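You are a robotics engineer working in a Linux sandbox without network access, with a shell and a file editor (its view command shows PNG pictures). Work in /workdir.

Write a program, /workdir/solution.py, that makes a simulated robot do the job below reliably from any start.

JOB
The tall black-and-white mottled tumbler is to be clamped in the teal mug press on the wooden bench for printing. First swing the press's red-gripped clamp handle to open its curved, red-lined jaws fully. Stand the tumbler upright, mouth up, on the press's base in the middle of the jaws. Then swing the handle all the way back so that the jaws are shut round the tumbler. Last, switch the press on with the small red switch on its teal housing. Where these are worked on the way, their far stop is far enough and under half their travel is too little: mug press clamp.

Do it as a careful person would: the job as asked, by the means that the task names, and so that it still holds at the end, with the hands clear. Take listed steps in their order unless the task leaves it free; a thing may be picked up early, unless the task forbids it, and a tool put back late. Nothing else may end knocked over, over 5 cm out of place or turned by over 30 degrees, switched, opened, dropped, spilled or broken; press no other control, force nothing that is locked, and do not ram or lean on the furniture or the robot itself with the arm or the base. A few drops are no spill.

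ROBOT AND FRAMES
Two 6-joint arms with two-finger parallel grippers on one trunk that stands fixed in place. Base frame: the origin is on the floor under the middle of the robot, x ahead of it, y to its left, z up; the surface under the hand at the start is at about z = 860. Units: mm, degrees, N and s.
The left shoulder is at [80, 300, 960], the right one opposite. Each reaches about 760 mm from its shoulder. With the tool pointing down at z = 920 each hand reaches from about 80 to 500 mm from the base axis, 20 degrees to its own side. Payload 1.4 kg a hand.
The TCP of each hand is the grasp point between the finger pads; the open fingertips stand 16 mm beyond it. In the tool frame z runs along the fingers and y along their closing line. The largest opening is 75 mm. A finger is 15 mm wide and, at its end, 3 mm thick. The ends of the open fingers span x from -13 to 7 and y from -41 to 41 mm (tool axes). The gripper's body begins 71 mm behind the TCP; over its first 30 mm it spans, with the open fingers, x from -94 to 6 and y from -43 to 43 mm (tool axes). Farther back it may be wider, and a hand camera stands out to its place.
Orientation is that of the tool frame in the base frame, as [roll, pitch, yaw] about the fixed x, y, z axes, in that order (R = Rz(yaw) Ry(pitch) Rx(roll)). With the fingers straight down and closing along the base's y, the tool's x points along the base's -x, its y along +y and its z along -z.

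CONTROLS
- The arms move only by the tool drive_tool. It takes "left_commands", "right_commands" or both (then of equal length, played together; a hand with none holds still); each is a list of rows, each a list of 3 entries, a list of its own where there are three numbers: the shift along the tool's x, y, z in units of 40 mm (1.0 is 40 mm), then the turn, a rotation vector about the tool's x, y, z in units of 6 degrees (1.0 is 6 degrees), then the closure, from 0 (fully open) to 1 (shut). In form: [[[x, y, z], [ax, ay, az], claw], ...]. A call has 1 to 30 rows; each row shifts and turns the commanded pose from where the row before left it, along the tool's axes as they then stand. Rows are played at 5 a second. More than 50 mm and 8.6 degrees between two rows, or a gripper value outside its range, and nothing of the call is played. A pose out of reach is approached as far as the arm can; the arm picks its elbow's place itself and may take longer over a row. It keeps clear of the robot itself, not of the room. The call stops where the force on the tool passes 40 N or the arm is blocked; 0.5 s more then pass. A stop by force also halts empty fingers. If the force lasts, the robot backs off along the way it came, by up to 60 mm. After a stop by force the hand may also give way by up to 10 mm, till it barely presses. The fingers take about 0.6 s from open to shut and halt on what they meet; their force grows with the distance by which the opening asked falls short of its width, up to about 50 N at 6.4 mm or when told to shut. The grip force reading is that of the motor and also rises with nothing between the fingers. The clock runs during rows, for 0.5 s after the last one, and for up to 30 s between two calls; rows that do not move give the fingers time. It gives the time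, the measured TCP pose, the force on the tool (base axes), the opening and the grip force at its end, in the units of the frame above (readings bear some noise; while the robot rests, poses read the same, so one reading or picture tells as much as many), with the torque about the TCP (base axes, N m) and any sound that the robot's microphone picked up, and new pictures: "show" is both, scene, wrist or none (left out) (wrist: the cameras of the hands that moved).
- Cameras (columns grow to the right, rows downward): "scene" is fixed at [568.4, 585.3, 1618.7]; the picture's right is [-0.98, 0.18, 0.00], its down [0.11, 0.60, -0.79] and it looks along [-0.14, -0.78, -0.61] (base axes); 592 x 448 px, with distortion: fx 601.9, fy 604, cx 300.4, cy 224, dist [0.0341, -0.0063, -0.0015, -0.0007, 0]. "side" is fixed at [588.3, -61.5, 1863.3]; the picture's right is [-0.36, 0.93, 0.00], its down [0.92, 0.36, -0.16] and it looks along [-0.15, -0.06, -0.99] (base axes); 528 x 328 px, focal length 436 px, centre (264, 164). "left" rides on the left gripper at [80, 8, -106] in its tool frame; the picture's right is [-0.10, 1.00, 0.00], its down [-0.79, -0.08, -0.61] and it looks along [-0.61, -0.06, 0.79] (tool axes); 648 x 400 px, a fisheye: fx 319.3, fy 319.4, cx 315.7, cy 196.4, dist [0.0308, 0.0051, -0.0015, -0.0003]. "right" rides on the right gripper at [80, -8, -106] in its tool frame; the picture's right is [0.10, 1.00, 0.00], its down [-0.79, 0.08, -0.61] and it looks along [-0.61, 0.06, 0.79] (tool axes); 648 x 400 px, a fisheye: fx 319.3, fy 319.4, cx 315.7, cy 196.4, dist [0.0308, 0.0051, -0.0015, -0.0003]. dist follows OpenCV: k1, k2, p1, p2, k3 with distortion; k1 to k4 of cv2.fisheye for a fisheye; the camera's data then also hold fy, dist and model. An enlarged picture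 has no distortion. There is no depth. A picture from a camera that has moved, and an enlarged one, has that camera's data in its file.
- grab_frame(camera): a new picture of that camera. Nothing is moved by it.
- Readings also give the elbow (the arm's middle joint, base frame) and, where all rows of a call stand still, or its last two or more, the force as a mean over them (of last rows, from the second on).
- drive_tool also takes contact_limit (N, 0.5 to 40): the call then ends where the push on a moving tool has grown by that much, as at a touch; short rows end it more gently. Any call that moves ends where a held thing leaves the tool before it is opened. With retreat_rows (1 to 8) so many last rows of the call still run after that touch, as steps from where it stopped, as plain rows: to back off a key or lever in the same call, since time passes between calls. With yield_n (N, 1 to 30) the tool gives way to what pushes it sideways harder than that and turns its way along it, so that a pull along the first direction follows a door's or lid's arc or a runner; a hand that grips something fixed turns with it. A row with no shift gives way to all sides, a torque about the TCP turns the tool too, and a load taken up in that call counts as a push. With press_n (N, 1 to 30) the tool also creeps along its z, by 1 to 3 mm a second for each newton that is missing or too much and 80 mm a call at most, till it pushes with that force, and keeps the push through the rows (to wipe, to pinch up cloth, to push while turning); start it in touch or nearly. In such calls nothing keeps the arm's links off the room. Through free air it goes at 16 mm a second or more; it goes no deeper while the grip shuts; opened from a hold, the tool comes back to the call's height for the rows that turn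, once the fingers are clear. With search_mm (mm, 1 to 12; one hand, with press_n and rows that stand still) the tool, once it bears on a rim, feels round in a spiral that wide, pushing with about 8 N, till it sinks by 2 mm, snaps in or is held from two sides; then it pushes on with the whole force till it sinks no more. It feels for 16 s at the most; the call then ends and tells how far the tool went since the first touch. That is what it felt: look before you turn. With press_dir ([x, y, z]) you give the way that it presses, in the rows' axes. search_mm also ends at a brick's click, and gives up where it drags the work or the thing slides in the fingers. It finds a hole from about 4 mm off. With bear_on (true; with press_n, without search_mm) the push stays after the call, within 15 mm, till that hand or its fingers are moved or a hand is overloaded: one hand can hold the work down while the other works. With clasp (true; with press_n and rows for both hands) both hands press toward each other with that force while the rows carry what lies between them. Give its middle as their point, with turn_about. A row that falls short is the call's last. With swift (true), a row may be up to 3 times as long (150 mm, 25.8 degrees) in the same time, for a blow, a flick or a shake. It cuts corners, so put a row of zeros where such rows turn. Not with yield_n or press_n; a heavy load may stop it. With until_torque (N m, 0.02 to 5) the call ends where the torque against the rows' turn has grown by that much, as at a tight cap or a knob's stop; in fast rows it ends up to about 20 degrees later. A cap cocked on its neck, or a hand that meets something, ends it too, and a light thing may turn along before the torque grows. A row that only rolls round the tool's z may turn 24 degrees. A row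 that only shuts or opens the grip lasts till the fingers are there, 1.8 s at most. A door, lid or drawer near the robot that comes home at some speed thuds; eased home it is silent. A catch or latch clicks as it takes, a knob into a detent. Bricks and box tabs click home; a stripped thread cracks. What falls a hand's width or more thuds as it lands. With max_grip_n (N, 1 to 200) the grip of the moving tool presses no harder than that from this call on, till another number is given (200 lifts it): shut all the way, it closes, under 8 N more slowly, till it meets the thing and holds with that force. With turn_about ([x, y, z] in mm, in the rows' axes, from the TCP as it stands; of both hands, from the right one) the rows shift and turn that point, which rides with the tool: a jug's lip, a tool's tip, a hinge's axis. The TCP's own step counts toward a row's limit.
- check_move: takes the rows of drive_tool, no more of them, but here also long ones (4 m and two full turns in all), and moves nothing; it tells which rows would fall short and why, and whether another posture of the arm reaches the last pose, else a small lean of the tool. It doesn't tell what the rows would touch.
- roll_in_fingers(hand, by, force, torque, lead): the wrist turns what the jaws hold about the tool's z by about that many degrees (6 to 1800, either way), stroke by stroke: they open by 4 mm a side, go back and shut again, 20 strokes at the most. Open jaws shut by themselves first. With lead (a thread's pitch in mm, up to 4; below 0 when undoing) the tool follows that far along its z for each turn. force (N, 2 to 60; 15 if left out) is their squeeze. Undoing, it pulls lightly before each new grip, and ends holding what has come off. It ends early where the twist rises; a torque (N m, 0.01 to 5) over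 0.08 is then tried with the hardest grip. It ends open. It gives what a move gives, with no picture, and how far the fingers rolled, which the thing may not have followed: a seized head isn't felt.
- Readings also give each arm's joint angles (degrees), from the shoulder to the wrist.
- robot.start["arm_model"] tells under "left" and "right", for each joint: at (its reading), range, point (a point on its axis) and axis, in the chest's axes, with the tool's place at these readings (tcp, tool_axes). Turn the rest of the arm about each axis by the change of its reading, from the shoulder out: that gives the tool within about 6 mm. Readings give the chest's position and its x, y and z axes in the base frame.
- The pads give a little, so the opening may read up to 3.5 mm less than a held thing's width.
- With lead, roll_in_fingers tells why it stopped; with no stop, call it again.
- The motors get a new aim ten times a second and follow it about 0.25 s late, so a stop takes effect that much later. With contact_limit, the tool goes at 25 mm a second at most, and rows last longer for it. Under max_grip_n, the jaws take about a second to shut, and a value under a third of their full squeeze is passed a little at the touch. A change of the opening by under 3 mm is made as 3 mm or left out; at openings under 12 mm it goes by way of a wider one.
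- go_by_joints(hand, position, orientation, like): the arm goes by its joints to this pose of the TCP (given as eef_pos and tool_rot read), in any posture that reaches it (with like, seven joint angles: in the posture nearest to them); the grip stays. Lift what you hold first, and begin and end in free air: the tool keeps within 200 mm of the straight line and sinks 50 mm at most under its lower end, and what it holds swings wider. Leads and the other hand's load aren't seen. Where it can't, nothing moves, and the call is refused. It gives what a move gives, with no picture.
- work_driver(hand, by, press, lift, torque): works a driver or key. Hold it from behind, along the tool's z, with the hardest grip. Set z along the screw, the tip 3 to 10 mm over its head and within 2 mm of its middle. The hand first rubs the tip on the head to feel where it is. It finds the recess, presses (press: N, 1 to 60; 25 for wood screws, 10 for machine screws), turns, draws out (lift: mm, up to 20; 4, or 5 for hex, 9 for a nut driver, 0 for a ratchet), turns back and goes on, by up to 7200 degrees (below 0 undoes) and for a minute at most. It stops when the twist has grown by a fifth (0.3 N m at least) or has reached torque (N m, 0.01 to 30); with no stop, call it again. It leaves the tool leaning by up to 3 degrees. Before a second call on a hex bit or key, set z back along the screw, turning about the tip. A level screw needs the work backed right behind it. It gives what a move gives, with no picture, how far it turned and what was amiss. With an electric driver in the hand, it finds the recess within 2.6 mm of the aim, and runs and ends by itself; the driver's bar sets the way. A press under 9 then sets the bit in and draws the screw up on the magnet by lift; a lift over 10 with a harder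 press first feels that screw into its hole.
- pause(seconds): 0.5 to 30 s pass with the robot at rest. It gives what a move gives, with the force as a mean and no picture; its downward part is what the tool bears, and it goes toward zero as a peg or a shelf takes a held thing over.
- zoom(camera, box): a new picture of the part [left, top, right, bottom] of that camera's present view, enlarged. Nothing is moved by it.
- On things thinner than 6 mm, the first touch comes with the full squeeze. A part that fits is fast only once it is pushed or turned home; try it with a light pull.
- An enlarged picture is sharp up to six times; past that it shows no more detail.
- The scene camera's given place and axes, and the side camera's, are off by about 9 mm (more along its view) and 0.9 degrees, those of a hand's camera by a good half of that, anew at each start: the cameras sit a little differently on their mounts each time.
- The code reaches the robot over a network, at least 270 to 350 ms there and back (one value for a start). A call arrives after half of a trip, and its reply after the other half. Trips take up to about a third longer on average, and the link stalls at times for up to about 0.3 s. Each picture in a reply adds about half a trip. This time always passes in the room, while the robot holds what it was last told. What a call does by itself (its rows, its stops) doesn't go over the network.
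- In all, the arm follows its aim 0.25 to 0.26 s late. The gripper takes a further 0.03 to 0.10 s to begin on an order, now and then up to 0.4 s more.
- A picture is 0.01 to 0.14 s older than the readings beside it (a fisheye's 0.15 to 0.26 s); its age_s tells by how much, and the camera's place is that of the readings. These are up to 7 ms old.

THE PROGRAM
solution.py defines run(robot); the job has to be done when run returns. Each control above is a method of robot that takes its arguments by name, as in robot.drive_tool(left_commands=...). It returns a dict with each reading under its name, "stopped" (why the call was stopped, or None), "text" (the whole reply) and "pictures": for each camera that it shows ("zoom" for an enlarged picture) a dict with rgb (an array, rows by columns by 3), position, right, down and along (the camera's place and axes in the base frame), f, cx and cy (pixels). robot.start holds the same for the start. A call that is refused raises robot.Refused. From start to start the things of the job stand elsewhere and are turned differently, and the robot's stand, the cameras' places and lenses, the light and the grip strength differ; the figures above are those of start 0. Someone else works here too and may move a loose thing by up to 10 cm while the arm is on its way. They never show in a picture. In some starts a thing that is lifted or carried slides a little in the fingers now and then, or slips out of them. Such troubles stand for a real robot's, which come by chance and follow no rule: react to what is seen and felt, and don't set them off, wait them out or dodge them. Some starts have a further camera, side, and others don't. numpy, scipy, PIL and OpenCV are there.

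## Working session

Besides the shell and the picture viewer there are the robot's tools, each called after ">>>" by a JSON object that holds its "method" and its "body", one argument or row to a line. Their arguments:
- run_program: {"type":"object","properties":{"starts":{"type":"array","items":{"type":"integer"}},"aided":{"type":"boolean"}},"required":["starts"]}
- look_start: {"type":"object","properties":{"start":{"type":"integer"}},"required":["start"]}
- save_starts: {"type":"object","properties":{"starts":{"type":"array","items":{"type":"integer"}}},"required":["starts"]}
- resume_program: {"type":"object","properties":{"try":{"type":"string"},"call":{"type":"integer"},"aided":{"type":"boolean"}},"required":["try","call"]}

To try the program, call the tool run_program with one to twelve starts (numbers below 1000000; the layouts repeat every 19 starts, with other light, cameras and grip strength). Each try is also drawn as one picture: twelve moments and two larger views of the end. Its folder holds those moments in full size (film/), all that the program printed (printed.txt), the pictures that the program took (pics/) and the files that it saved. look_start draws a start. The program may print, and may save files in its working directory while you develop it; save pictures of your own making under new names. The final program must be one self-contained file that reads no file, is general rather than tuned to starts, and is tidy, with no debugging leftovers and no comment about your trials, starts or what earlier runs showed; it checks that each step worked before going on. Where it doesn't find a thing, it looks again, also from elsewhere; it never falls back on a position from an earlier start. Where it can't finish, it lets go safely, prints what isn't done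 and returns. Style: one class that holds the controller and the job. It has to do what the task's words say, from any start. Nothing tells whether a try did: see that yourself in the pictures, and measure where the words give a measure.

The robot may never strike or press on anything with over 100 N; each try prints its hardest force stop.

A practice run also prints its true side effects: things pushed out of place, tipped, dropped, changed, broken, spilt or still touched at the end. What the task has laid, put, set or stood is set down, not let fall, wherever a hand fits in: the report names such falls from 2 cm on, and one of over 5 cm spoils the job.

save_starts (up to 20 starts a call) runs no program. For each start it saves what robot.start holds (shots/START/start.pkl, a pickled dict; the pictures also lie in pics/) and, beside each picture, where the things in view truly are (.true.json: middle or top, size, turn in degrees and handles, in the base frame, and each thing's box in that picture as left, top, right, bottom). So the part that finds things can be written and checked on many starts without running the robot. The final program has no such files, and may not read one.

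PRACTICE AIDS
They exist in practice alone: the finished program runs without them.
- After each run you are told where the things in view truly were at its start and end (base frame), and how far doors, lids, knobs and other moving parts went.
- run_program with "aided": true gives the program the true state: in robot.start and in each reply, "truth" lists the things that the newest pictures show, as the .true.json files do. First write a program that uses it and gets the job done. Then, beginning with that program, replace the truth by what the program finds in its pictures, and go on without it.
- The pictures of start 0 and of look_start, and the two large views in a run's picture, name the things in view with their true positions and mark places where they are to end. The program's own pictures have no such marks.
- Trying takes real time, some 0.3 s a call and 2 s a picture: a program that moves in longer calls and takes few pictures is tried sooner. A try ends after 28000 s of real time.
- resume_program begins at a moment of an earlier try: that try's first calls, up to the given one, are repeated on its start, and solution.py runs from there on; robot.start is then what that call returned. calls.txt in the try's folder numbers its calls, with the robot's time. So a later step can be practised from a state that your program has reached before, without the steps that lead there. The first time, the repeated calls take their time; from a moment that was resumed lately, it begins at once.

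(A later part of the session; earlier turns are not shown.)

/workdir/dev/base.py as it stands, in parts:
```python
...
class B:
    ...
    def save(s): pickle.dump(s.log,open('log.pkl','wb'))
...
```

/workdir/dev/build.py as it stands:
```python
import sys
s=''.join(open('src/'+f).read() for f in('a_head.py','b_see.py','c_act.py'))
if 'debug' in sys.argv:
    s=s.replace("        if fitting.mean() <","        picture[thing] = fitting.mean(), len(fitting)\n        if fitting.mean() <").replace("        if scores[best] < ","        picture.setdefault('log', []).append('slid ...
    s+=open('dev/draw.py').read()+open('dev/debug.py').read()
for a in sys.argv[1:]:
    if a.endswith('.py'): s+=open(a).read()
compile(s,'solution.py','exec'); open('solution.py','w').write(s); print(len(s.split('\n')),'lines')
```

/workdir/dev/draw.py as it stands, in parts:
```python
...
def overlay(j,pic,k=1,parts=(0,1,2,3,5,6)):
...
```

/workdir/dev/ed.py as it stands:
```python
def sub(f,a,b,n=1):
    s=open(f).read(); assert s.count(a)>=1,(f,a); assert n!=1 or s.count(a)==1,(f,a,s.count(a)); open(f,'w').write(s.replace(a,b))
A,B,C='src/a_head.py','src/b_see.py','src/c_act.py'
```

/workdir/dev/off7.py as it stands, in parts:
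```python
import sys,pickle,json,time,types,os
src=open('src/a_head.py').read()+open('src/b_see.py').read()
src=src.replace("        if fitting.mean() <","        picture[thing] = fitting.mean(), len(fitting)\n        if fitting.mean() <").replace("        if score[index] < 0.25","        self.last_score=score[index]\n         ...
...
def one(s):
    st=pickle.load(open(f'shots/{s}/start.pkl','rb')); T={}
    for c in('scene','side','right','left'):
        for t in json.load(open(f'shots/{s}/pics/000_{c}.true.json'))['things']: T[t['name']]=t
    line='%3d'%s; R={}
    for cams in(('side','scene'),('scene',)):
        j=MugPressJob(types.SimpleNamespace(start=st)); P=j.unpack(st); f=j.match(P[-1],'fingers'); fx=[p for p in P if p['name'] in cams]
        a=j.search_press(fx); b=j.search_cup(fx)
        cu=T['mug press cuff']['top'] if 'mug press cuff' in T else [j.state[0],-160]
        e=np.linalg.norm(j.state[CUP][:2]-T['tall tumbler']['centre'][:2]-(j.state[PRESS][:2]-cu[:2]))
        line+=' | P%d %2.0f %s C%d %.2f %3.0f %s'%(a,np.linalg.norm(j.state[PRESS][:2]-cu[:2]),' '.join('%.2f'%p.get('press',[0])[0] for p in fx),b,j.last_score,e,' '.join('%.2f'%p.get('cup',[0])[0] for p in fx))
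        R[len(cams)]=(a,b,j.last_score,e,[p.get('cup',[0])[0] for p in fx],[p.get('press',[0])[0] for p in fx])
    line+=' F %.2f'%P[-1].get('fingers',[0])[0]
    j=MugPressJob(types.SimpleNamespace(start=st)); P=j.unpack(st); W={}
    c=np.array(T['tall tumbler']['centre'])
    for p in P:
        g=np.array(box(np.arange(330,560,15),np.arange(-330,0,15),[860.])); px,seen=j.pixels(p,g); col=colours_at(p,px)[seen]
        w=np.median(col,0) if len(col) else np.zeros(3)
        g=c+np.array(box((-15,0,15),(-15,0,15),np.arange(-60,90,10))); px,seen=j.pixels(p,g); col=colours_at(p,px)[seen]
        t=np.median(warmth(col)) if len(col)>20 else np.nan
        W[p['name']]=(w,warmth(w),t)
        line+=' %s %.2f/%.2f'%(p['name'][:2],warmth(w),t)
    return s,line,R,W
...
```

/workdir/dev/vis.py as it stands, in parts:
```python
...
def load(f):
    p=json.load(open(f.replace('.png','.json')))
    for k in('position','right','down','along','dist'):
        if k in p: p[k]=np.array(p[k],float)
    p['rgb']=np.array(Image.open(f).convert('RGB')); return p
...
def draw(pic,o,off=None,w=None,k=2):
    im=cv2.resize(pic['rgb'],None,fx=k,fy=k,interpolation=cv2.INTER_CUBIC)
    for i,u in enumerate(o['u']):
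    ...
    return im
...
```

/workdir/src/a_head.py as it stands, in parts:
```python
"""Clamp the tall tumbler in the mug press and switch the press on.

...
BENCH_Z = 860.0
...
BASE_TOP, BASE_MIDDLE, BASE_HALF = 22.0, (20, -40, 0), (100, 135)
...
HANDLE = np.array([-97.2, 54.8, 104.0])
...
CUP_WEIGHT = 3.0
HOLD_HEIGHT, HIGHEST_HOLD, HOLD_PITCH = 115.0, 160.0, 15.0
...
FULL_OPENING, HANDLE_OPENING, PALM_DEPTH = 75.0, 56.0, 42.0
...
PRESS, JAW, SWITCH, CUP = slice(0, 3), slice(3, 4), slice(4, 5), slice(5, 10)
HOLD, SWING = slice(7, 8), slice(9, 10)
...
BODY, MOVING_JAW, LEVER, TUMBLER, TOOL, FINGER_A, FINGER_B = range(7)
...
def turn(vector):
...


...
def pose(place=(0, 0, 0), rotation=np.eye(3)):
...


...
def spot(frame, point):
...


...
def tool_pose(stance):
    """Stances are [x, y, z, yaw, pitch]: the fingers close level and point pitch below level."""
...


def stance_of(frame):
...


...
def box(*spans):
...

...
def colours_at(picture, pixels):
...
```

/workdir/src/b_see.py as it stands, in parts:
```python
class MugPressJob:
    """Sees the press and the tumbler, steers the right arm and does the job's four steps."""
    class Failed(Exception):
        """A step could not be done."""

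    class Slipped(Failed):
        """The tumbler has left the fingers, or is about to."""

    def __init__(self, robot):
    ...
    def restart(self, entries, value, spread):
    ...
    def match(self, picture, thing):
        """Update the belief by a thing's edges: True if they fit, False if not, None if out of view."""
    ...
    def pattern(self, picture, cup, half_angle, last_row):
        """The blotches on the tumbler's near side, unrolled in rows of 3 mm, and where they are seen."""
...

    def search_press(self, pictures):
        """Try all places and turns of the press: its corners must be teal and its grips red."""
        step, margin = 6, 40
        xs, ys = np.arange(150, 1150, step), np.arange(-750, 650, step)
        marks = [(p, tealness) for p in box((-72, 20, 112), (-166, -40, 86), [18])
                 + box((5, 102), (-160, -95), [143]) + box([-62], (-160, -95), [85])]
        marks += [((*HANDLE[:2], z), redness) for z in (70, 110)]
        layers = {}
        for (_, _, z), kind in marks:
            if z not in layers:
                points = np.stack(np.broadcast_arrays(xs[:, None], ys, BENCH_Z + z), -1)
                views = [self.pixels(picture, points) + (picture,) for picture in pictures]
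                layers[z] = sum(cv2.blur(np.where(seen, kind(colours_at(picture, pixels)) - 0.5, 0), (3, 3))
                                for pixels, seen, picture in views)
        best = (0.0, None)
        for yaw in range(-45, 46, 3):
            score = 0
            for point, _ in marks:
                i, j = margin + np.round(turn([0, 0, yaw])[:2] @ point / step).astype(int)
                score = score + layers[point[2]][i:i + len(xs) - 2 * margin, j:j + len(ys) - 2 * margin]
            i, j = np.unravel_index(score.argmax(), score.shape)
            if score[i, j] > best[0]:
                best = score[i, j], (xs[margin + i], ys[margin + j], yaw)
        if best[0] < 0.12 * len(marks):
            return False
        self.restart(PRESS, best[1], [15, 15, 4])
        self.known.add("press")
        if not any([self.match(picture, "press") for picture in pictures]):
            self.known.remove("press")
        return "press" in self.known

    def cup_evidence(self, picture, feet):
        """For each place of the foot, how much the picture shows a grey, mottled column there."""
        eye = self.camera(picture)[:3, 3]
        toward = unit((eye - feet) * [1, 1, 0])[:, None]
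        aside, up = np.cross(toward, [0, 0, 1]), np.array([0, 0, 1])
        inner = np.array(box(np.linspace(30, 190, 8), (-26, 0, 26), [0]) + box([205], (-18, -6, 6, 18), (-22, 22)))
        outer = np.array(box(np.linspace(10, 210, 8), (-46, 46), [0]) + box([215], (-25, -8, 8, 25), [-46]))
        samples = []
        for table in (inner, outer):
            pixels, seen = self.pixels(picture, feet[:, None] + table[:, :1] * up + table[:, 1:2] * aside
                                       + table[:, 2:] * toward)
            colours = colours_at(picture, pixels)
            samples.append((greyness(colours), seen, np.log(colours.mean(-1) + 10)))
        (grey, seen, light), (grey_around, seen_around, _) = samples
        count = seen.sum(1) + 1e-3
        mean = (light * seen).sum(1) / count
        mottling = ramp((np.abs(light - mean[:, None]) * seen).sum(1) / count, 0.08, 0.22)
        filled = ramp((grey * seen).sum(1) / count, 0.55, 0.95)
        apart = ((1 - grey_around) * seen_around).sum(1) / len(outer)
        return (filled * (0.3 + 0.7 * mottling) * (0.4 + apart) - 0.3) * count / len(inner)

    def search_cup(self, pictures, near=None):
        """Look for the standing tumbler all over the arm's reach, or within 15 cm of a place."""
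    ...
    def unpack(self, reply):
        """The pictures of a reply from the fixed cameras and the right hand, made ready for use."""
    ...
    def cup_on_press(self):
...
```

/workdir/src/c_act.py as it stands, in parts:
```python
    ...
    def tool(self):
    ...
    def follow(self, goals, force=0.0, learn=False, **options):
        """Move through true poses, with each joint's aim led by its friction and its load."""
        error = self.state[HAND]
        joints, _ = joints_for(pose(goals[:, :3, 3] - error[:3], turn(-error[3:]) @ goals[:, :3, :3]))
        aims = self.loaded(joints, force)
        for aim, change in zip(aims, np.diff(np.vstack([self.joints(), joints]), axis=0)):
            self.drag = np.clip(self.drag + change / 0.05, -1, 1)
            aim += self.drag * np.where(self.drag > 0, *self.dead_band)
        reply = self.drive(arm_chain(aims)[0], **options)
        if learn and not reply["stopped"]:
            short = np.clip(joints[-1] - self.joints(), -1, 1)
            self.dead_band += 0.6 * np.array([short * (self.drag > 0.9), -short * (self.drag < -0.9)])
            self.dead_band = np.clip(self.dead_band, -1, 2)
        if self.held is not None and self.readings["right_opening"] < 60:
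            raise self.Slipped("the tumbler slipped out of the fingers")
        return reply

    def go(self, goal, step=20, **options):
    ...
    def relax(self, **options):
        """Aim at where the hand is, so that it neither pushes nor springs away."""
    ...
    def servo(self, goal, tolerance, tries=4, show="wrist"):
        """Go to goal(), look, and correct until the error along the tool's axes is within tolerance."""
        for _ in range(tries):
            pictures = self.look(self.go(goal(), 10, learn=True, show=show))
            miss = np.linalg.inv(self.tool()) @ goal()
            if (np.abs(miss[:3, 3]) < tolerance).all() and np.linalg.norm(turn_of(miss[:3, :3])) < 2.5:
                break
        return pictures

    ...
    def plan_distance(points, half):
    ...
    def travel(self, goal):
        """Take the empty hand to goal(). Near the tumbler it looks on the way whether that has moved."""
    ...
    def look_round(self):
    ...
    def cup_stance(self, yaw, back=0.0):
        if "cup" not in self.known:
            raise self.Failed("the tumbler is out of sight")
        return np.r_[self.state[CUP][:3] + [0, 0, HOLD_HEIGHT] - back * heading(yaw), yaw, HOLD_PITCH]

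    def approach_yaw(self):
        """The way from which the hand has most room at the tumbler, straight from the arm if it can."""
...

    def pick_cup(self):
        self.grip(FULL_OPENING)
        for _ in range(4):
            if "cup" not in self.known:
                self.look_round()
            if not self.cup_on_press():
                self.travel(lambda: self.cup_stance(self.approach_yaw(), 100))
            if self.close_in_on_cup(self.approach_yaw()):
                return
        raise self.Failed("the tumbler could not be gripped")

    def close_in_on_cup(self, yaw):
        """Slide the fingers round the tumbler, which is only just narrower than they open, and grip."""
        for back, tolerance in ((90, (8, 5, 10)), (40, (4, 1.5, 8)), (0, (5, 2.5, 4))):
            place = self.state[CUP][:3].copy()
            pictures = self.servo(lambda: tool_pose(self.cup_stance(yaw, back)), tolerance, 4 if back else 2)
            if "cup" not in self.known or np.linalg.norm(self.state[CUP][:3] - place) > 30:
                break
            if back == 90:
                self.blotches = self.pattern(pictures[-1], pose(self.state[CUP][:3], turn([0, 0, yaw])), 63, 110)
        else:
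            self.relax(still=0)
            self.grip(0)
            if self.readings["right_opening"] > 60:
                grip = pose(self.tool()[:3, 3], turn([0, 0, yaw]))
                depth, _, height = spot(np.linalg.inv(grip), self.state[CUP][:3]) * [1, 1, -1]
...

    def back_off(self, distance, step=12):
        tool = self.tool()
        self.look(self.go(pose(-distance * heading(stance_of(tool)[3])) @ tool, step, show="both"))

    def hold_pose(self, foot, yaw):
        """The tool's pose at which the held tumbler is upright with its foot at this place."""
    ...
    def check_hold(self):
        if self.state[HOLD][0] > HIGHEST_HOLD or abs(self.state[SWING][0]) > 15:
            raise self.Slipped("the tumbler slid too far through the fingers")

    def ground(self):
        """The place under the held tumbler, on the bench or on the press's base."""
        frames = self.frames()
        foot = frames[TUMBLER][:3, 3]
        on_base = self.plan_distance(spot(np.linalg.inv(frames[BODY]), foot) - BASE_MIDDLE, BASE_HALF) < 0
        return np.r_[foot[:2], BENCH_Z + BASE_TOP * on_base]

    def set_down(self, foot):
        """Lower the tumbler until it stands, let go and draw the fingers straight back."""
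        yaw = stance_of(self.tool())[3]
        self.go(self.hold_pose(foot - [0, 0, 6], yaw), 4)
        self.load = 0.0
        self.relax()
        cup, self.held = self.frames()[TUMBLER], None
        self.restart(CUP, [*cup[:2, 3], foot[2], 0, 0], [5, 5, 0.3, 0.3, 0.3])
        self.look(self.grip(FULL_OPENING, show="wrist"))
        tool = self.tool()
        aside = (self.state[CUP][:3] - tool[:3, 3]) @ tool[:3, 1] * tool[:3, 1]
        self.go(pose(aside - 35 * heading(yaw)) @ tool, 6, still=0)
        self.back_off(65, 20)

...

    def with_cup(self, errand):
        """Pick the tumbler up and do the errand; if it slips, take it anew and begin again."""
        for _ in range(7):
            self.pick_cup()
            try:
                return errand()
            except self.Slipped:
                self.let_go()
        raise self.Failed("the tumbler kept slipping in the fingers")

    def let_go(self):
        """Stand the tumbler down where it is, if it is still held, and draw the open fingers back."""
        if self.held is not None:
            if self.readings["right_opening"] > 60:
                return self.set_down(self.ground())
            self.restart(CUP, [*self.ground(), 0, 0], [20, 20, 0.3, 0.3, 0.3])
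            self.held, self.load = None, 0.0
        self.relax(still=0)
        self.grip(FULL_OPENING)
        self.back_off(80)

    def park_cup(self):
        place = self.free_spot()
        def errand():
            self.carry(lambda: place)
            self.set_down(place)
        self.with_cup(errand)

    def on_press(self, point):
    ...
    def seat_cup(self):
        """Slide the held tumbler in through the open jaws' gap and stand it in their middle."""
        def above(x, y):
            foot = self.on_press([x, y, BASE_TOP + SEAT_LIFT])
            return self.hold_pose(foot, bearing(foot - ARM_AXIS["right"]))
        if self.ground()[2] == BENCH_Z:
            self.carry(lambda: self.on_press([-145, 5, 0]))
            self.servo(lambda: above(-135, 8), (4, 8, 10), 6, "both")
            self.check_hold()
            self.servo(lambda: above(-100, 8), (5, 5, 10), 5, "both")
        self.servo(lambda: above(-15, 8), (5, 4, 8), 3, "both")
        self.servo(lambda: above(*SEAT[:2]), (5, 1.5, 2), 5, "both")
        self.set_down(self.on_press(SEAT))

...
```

View /tmp/m.png

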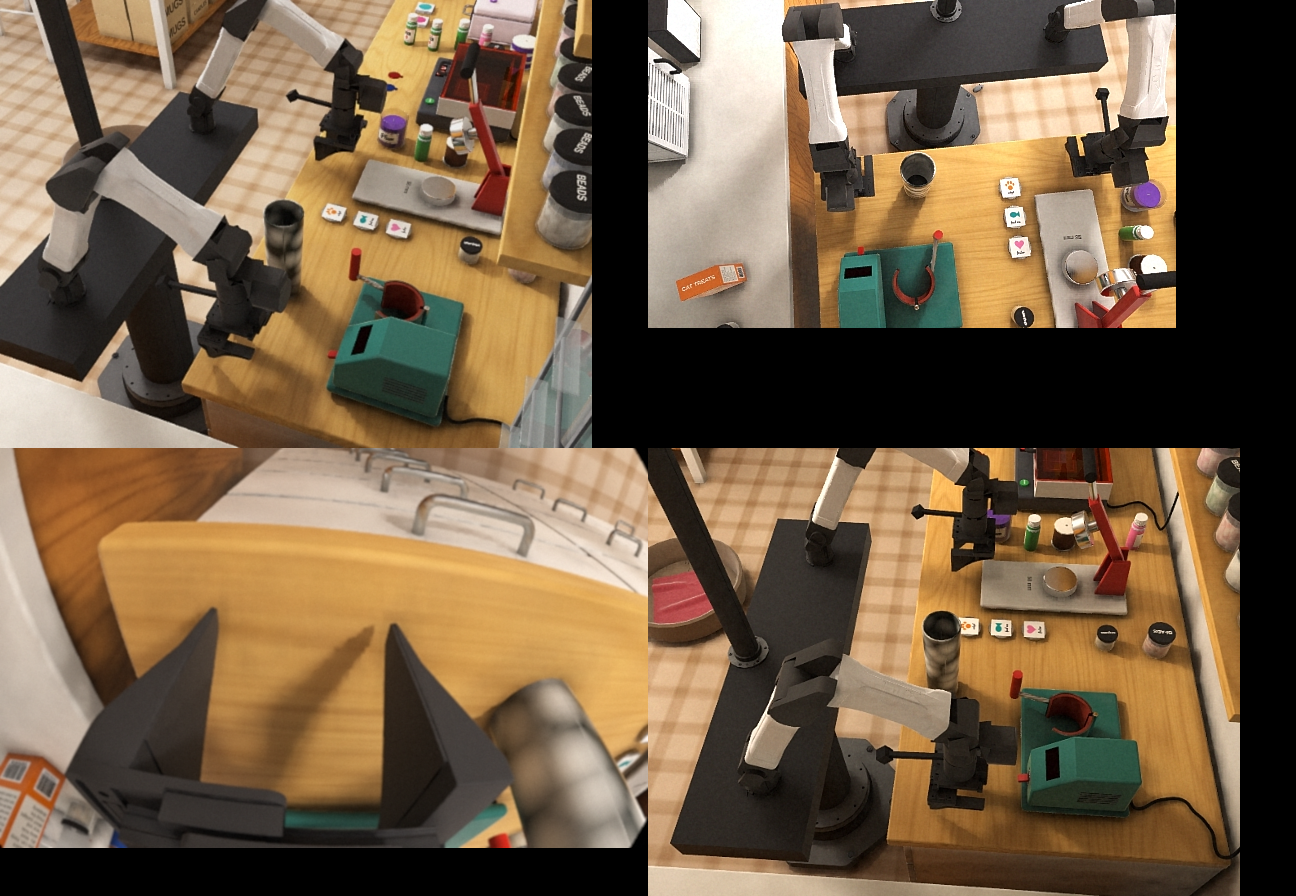

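```bash
cd /workdir && cat dev/draw.py; cat > /tmp/o.py <<'EOF'
import sys,pickle,json,time,types,os
src=open('src/a_head.py').read()+open('src/b_see.py').read()+open('dev/draw.py').read()
src=src.replace("        if best[0] < 0.12","        print(best)\n        if best[0] < 0.12")
exec(src)
np.set_printoptions(precision=1,suppress=True,linewidth=200)
s=127
st=pickle.load(open(f'shots/{s}/start.pkl','rb')); T={}
for c in('scene','side','right','left'):
    for t in json.load(open(f'shots/{s}/pics/000_{c}.true.json'))['things']: T[t['name']]=t
print(T['mug press cuff'],T['tall tumbler'])
j=MugPressJob(types.SimpleNamespace(start=st)); P=j.unpack(st)
j.known={'press','cup'}; j.state[PRESS]=[*T['mug press cuff']['top'][:2],0]; j.state[CUP][:3]=[*T['tall tumbler']['centre'][:2],860]
for p in P[:2]: Image.fromarray(overlay(j,p)).save('/tmp/a_%s.png'%p['name'])
j=MugPressJob(types.SimpleNamespace(start=st)); P=j.unpack(st); print(j.search_press(P[1:2]))
j=MugPressJob(types.SimpleNamespace(start=st)); P=j.unpack(st); print(j.search_press(P[:2]),j.search_cup(P[:2]),j.state)
for p in P[:2]: Image.fromarray(overlay(j,p)).save('/tmp/b_%s.png'%p['name'])
EOF
python /tmp/o.py; python dev/mont.py /tmp/m.png 2 /tmp/a_scene.png /tmp/a_side.png /tmp/b_scene.png /tmp/b_side.png
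```

```text
from PIL import Image
def overlay(j,pic,k=1,parts=(0,1,2,3,5,6)):
    im=cv2.resize(np.ascontiguousarray(pic['rgb']),None,fx=k,fy=k,interpolation=cv2.INTER_CUBIC)
    parts=[p for p in parts if (p>3 and pic['name']=='right') or any(p in PARTS[t] for t in j.known)]
    if not parts: return im
    o=j.outline(pic,j.state,parts)
    if len(o['part']):
        off,w=nearest_edges(pic,o,1.5)
        for u,a,b in zip(o['pixels'],off,w): cv2.circle(im,tuple(((u+.5)*k-.5).round().astype(int).tolist()),1 if k>1.5 else 0,(0,255,0) if b>.12 and abs(a)<1.6 else (255,0,255),-1)
    return im
{'name': 'mug press cuff', 'top': [690.0, -160.0, 882.0], 'size': [96.0, 96.0], 'yaw': -90.0} {'name': 'tall tumbler', 'centre': [460.0, -138.0, 965.0], 'size': [74.0, 74.0, 210.0], 'yaw': 58.0, 'tilt': 0, 'foot_top_z': [860.0, 1070.0], 'box': [-61, 236, -13, 332]}
(np.float32(2.01466), (np.int64(684), np.int64(-180), 0))
False
(np.float32(2.278408), (np.int64(768), np.int64(-162), -3))
True True [ 713.5 -162.2   -0.5    0.     0.   467.  -134.4  860.     0.    -0.     0.     0.     0.     0.     0.     0.     0.     0.     0.     0.     0.     0.     8.3   -3.     6.1    1.    -0.7   -0.6
    5.8    2.5   -1.1   -0.3   -0.4   -0.4]
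```

View /tmp/m.png

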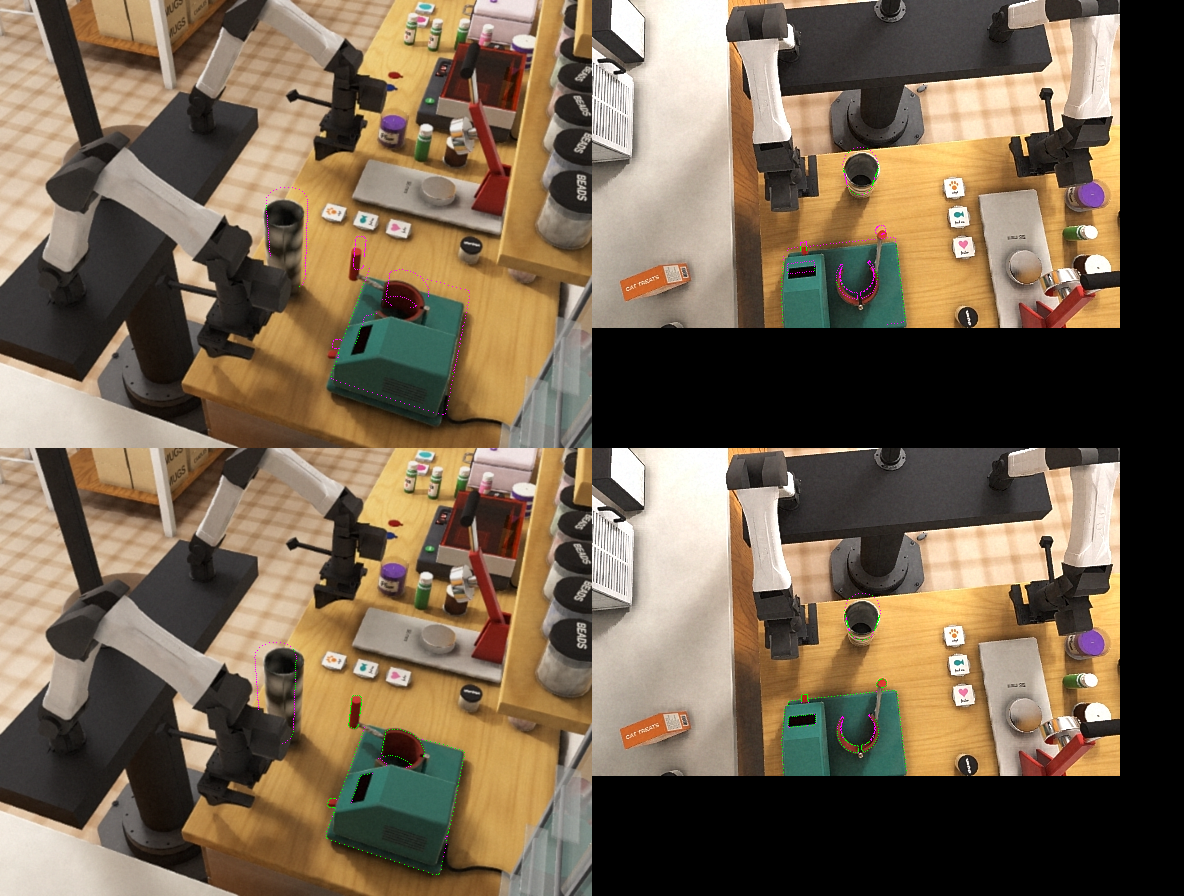

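```bash
cd /workdir && cat > dev/off8.py <<'EOF'
import sys,pickle,json,time,types,os
src=open('src/a_head.py').read()+open('src/b_see.py').read()
src=src.replace("        if best[0] < ","        self.best=best\n        if best[0] < ")
exec(src)
from multiprocessing import Pool
np.set_printoptions(precision=1,suppress=True,linewidth=200)
def one(s):
    st=pickle.load(open(f'shots/{s}/start.pkl','rb')); T={}
    for c in('scene','side','right','left'):
        for t in json.load(open(f'shots/{s}/pics/000_{c}.true.json'))['things']: T[t['name']]=t
    cu=np.array(T['mug press cuff']['top'][:2]); R=[]
    for cams in(('side','scene'),('scene',),('side',)):
        j=MugPressJob(types.SimpleNamespace(start=st)); P=j.unpack(st); fx=[p for p in P if p['name'] in cams]
        a=j.search_press(fx); R.append([j.best[0],np.linalg.norm(j.best[1][:2]-cu),abs(j.best[1][2]),a,np.linalg.norm(j.state[:2]-cu),abs(j.state[2])])
    return s,np.array(R,float)
S=sorted(int(d) for d in os.listdir('shots'))
with Pool(os.cpu_count()) as p: out=p.map(one,S)
A=np.array([o[1] for o in out])
for k,n in enumerate(('both','scene','side')):
    print(n,'score',np.sort(A[:,k,0])[[0,1,2,5,30,-1]],'coarse err',np.sort(A[:,k,1])[[30,-6,-3,-2,-1]],'yaw',np.sort(A[:,k,2])[[30,-3,-1]],'found',A[:,k,3].sum(),'err',np.sort(A[:,k,4])[[30,-6,-3,-2,-1]],'yaw',np.sort(A[:,k,5])[[30,-3,-1]],'worst',S[A[:,k,1].argmax()])
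EOF
OMP_NUM_THREADS=1 python dev/off8.py
```

```text
both score [ 2.3  3.2  3.2  4.1  6.5 10.8] coarse err [10.2 21.5 34.2 37.7 78. ] yaw [0. 3. 3.] found 59.0 err [ 6.2 12.7 14.7 15.4 21.6] yaw [0.2 0.5 0.6] worst 127
scene score [2.  2.6 2.9 3.1 4.7 6.7] coarse err [14.  31.1 34.9 40.2 46. ] yaw [0. 3. 3.] found 58.0 err [ 10.1  23.4  25.   26.2 708.3] yaw [0.4 1.1 1.2] worst 121
side score [1.6 1.6 1.7 3.3 4.7 6.8] coarse err [ 10.2  20.6  22.6  28.3 113.5] yaw [ 0.  3. 45.] found 55.0 err [  8.1  16.7 708.3 708.3 708.3] yaw [ 0.2  0.6 45. ] worst 121
```

```bash
cd /workdir && cp -r src src_v3 && python - <<'EOF'
exec(open('dev/ed.py').read())
s=open(B).read()
a=s.index("    def search_press"); b=s.index("    def cup_evidence")
new='''    def search_press(self, pictures):
        """Try all places and turns of the press: it must be teal up to its borders and its grip red."""
        step, margin = 6, 42
        xs, ys = np.arange(150, 1150, step), np.arange(-750, 650, step)
        teal = box((-66, 20, 106), (-160, -90, 80), [18]) + box((10, 98), (-156, -100), [143]) + box([-58], (-156, -100), [85])
        bare = box((-100, 140), (-150, -40, 70), [18]) + box((-50, 20, 90), (-195, 115), [18])
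        marks = ([(p, tealness, 1) for p in teal] + [(p, tealness, -0.5) for p in bare]
                 + [((*HANDLE[:2], z), redness, 2) for z in (70, 110)])
        yaws = np.arange(-45, 46, 3)
        score = np.zeros((len(yaws), len(xs) - 2 * margin, len(ys) - 2 * margin))
        for picture in pictures:
            layers = {}
            for z, kind in {(point[2], kind) for point, kind, _ in marks}:
                pixels, seen = self.pixels(picture, np.stack(np.broadcast_arrays(xs[:, None], ys, BENCH_Z + z), -1))
                layers[z] = cv2.blur(seen * (kind(colours_at(picture, pixels)) - 0.2), (3, 3))
            for yaw, total in zip(yaws, score):
                fit = 0
                for point, _, weight in marks:
                    i, j = margin + np.round(turn([0, 0, yaw])[:2] @ point / step).astype(int)
                    fit = fit + weight * layers[point[2]][i:i + total.shape[0], j:j + total.shape[1]]
                # The cameras disagree by a few centimetres about where a thing is.
                total += (fit + cv2.dilate(fit, np.ones((5, 5)))) / 2
        k, i, j = np.unravel_index(score.argmax(), score.shape)
        best = score.max(), (xs[margin + i], ys[margin + j], yaws[k])
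        if best[0] < 4:
            return False
        self.restart(PRESS, best[1], [25, 25, 4])
        self.known.add("press")
        if not any([self.match(picture, "press") for picture in pictures]):
            self.known.remove("press")
        return "press" in self.known

'''
open(B,'w').write(s[:a]+new+s[b:])
EOF
time OMP_NUM_THREADS=1 python dev/off8.py
```

```text
both score [17.5 18.3 19.3 19.8 23.3 26.4] coarse err [10.  17.1 18.9 22.4 22.6] yaw [0. 3. 3.] found 59.0 err [ 6.5 12.1 12.5 12.7 13.2] yaw [0.2 0.5 0.6] worst 10
scene score [ 8.1  9.8  9.8 10.7 12.3 13.7] coarse err [16.1 34.1 34.9 37.7 46.2] yaw [0. 3. 3.] found 59.0 err [ 9.7 20.8 22.4 23.4 23.4] yaw [0.4 1.  1.2] worst 119
side score [ 9.6  9.8 11.1 12.2 13.5 15.2] coarse err [10.2 18.9 21.3 22.1 29.7] yaw [0. 3. 3.] found 59.0 err [ 7.1 14.2 15.1 16.9 21. ] yaw [0.2 0.5 0.7] worst 105
real	0m45.941s
user	1m17.590s
sys	0m7.550s
```

```bash
cd /workdir && python - <<'EOF'
exec(open('dev/ed.py').read())
sub(B,'''        teal = box((-66, 20, 106), (-160, -90, 80), [18]) + box((10, 98), (-156, -100), [143]) + box([-58], (-156, -100), [85])
''','''        teal = (box((-66, 20, 106), (-160, -90, 80), [18]) + box((10, 98), (-156, -100), [143])
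                + box([-58], (-156, -100), [85]))
''')
sub(B,'''    class Slipped(Failed):
        """The tumbler has left the fingers, or is about to."""
''','''    class Mishap(Failed):
        """The tumbler has slipped, moved or gone out of sight, and has to be taken anew."""
''')
s=open(C).read().replace('self.Slipped','self.Mishap')
a=s.index("    def pick_cup"); b=s.index("    def back_off")
s=s[:a]+'''    def pick_cup(self):
        """Slide the fingers round the tumbler, which is only just narrower than they open, and grip."""
        self.grip(FULL_OPENING)
        if "cup" not in self.known:
            self.look_round()
        if not self.cup_on_press():
            self.travel(lambda: self.cup_stance(self.approach_yaw(), 100))
        yaw = self.approach_yaw()
        for back, tolerance in ((90, (8, 5, 10)), (40, (4, 1.5, 8)), (0, (5, 2.5, 4))):
            before = self.cup_stance(yaw)
            pictures = self.servo(lambda: tool_pose(self.cup_stance(yaw, back)), tolerance, 4 if back else 2)
            if np.linalg.norm(self.cup_stance(yaw) - before) > 30:
                raise self.Mishap("the tumbler moved away from the hand")
            if back == 90:
                self.blotches = self.pattern(pictures[-1], pose(self.state[CUP][:3], turn([0, 0, yaw])), 63, 110)
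        self.relax(still=0)
        self.grip(0)
        if self.readings["right_opening"] < 60:
            raise self.Mishap("the fingers missed the tumbler")
        grip = pose(self.tool()[:3, 3], turn([0, 0, yaw]))
        depth, _, height = spot(np.linalg.inv(grip), self.state[CUP][:3]) * [1, 1, -1]
        self.held, self.load = np.linalg.inv(self.tool()) @ grip, CUP_WEIGHT
        self.restart(CUP, [depth, 0, height, 0, 0], [4, 1.5, 2, 1.5, 2])

'''+s[b:]
a=s.index("    def with_cup"); b=s.index("    def park_cup")
s=s[:a]+'''    def with_cup(self, errand):
        """Pick the tumbler up and do the errand; after a mishap, let go and begin again."""
        for attempt in range(8):
            try:
                if attempt:
                    self.let_go()
                self.pick_cup()
                return errand()
            except self.Mishap as mishap:
                reason = str(mishap)
        raise self.Failed(reason)

    def let_go(self):
        """Stand the tumbler down close by, if it is still held, and draw the open fingers back."""
        if self.held is not None:
            foot = self.ground()
            if self.readings["right_opening"] > 60:
                level = np.r_[foot[:2], self.frames()[TUMBLER][2, 3]]
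                self.go(self.hold_pose(level, stance_of(self.tool())[3]), 8, still=0)
                return self.set_down(foot)
            self.restart(CUP, [*foot, 0, 0], [20, 20, 0.3, 0.3, 0.3])
            self.held, self.load = None, 0.0
        self.relax(still=0)
        self.grip(FULL_OPENING)
        self.back_off(70)

'''+s[b:]
a=s.index("    def ground"); b=s.index("    def set_down")
s=s[:a]+'''    def ground(self):
        """Where the held tumbler can stand: right under it, or before the base if it overhangs that."""
        frames = self.frames()
        foot = spot(np.linalg.inv(frames[BODY]), frames[TUMBLER][:3, 3])
        outside = self.plan_distance(foot - BASE_MIDDLE, BASE_HALF)
        if outside < -25:
            return self.on_press([*foot[:2], BASE_TOP])
        return self.on_press([foot[0] if outside > 50 else BASE_MIDDLE[0] - BASE_HALF[0] - 50, foot[1], 0])

'''+s[b:]
open(C,'w').write(s)
sub(C,'''raise self.Failed("the tumbler is out of sight")''','''raise self.Mishap("the tumbler is out of sight")''')
sub(C,'''        if self.state[HOLD][0] > HIGHEST_HOLD or abs(self.state[SWING][0]) > 15:''','''        if self.held is not None and (self.state[HOLD][0] > HIGHEST_HOLD or abs(self.state[SWING][0]) > 15):''')
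sub(C,'''learn=True, show=show))
            miss''','''learn=True, show=show))
            self.check_hold()
            miss''')
sub(C,'''6, "both")
            self.check_hold()
''','''6, "both")
''')
EOF
sed -i 's/SLIP_P, NUDGE_P = .*/SLIP_P, NUDGE_P = 0.15, 0.12/' dev/x_stress.py
python dev/build.py debug dev/x_stress.py
```

```text
1315 lines
```

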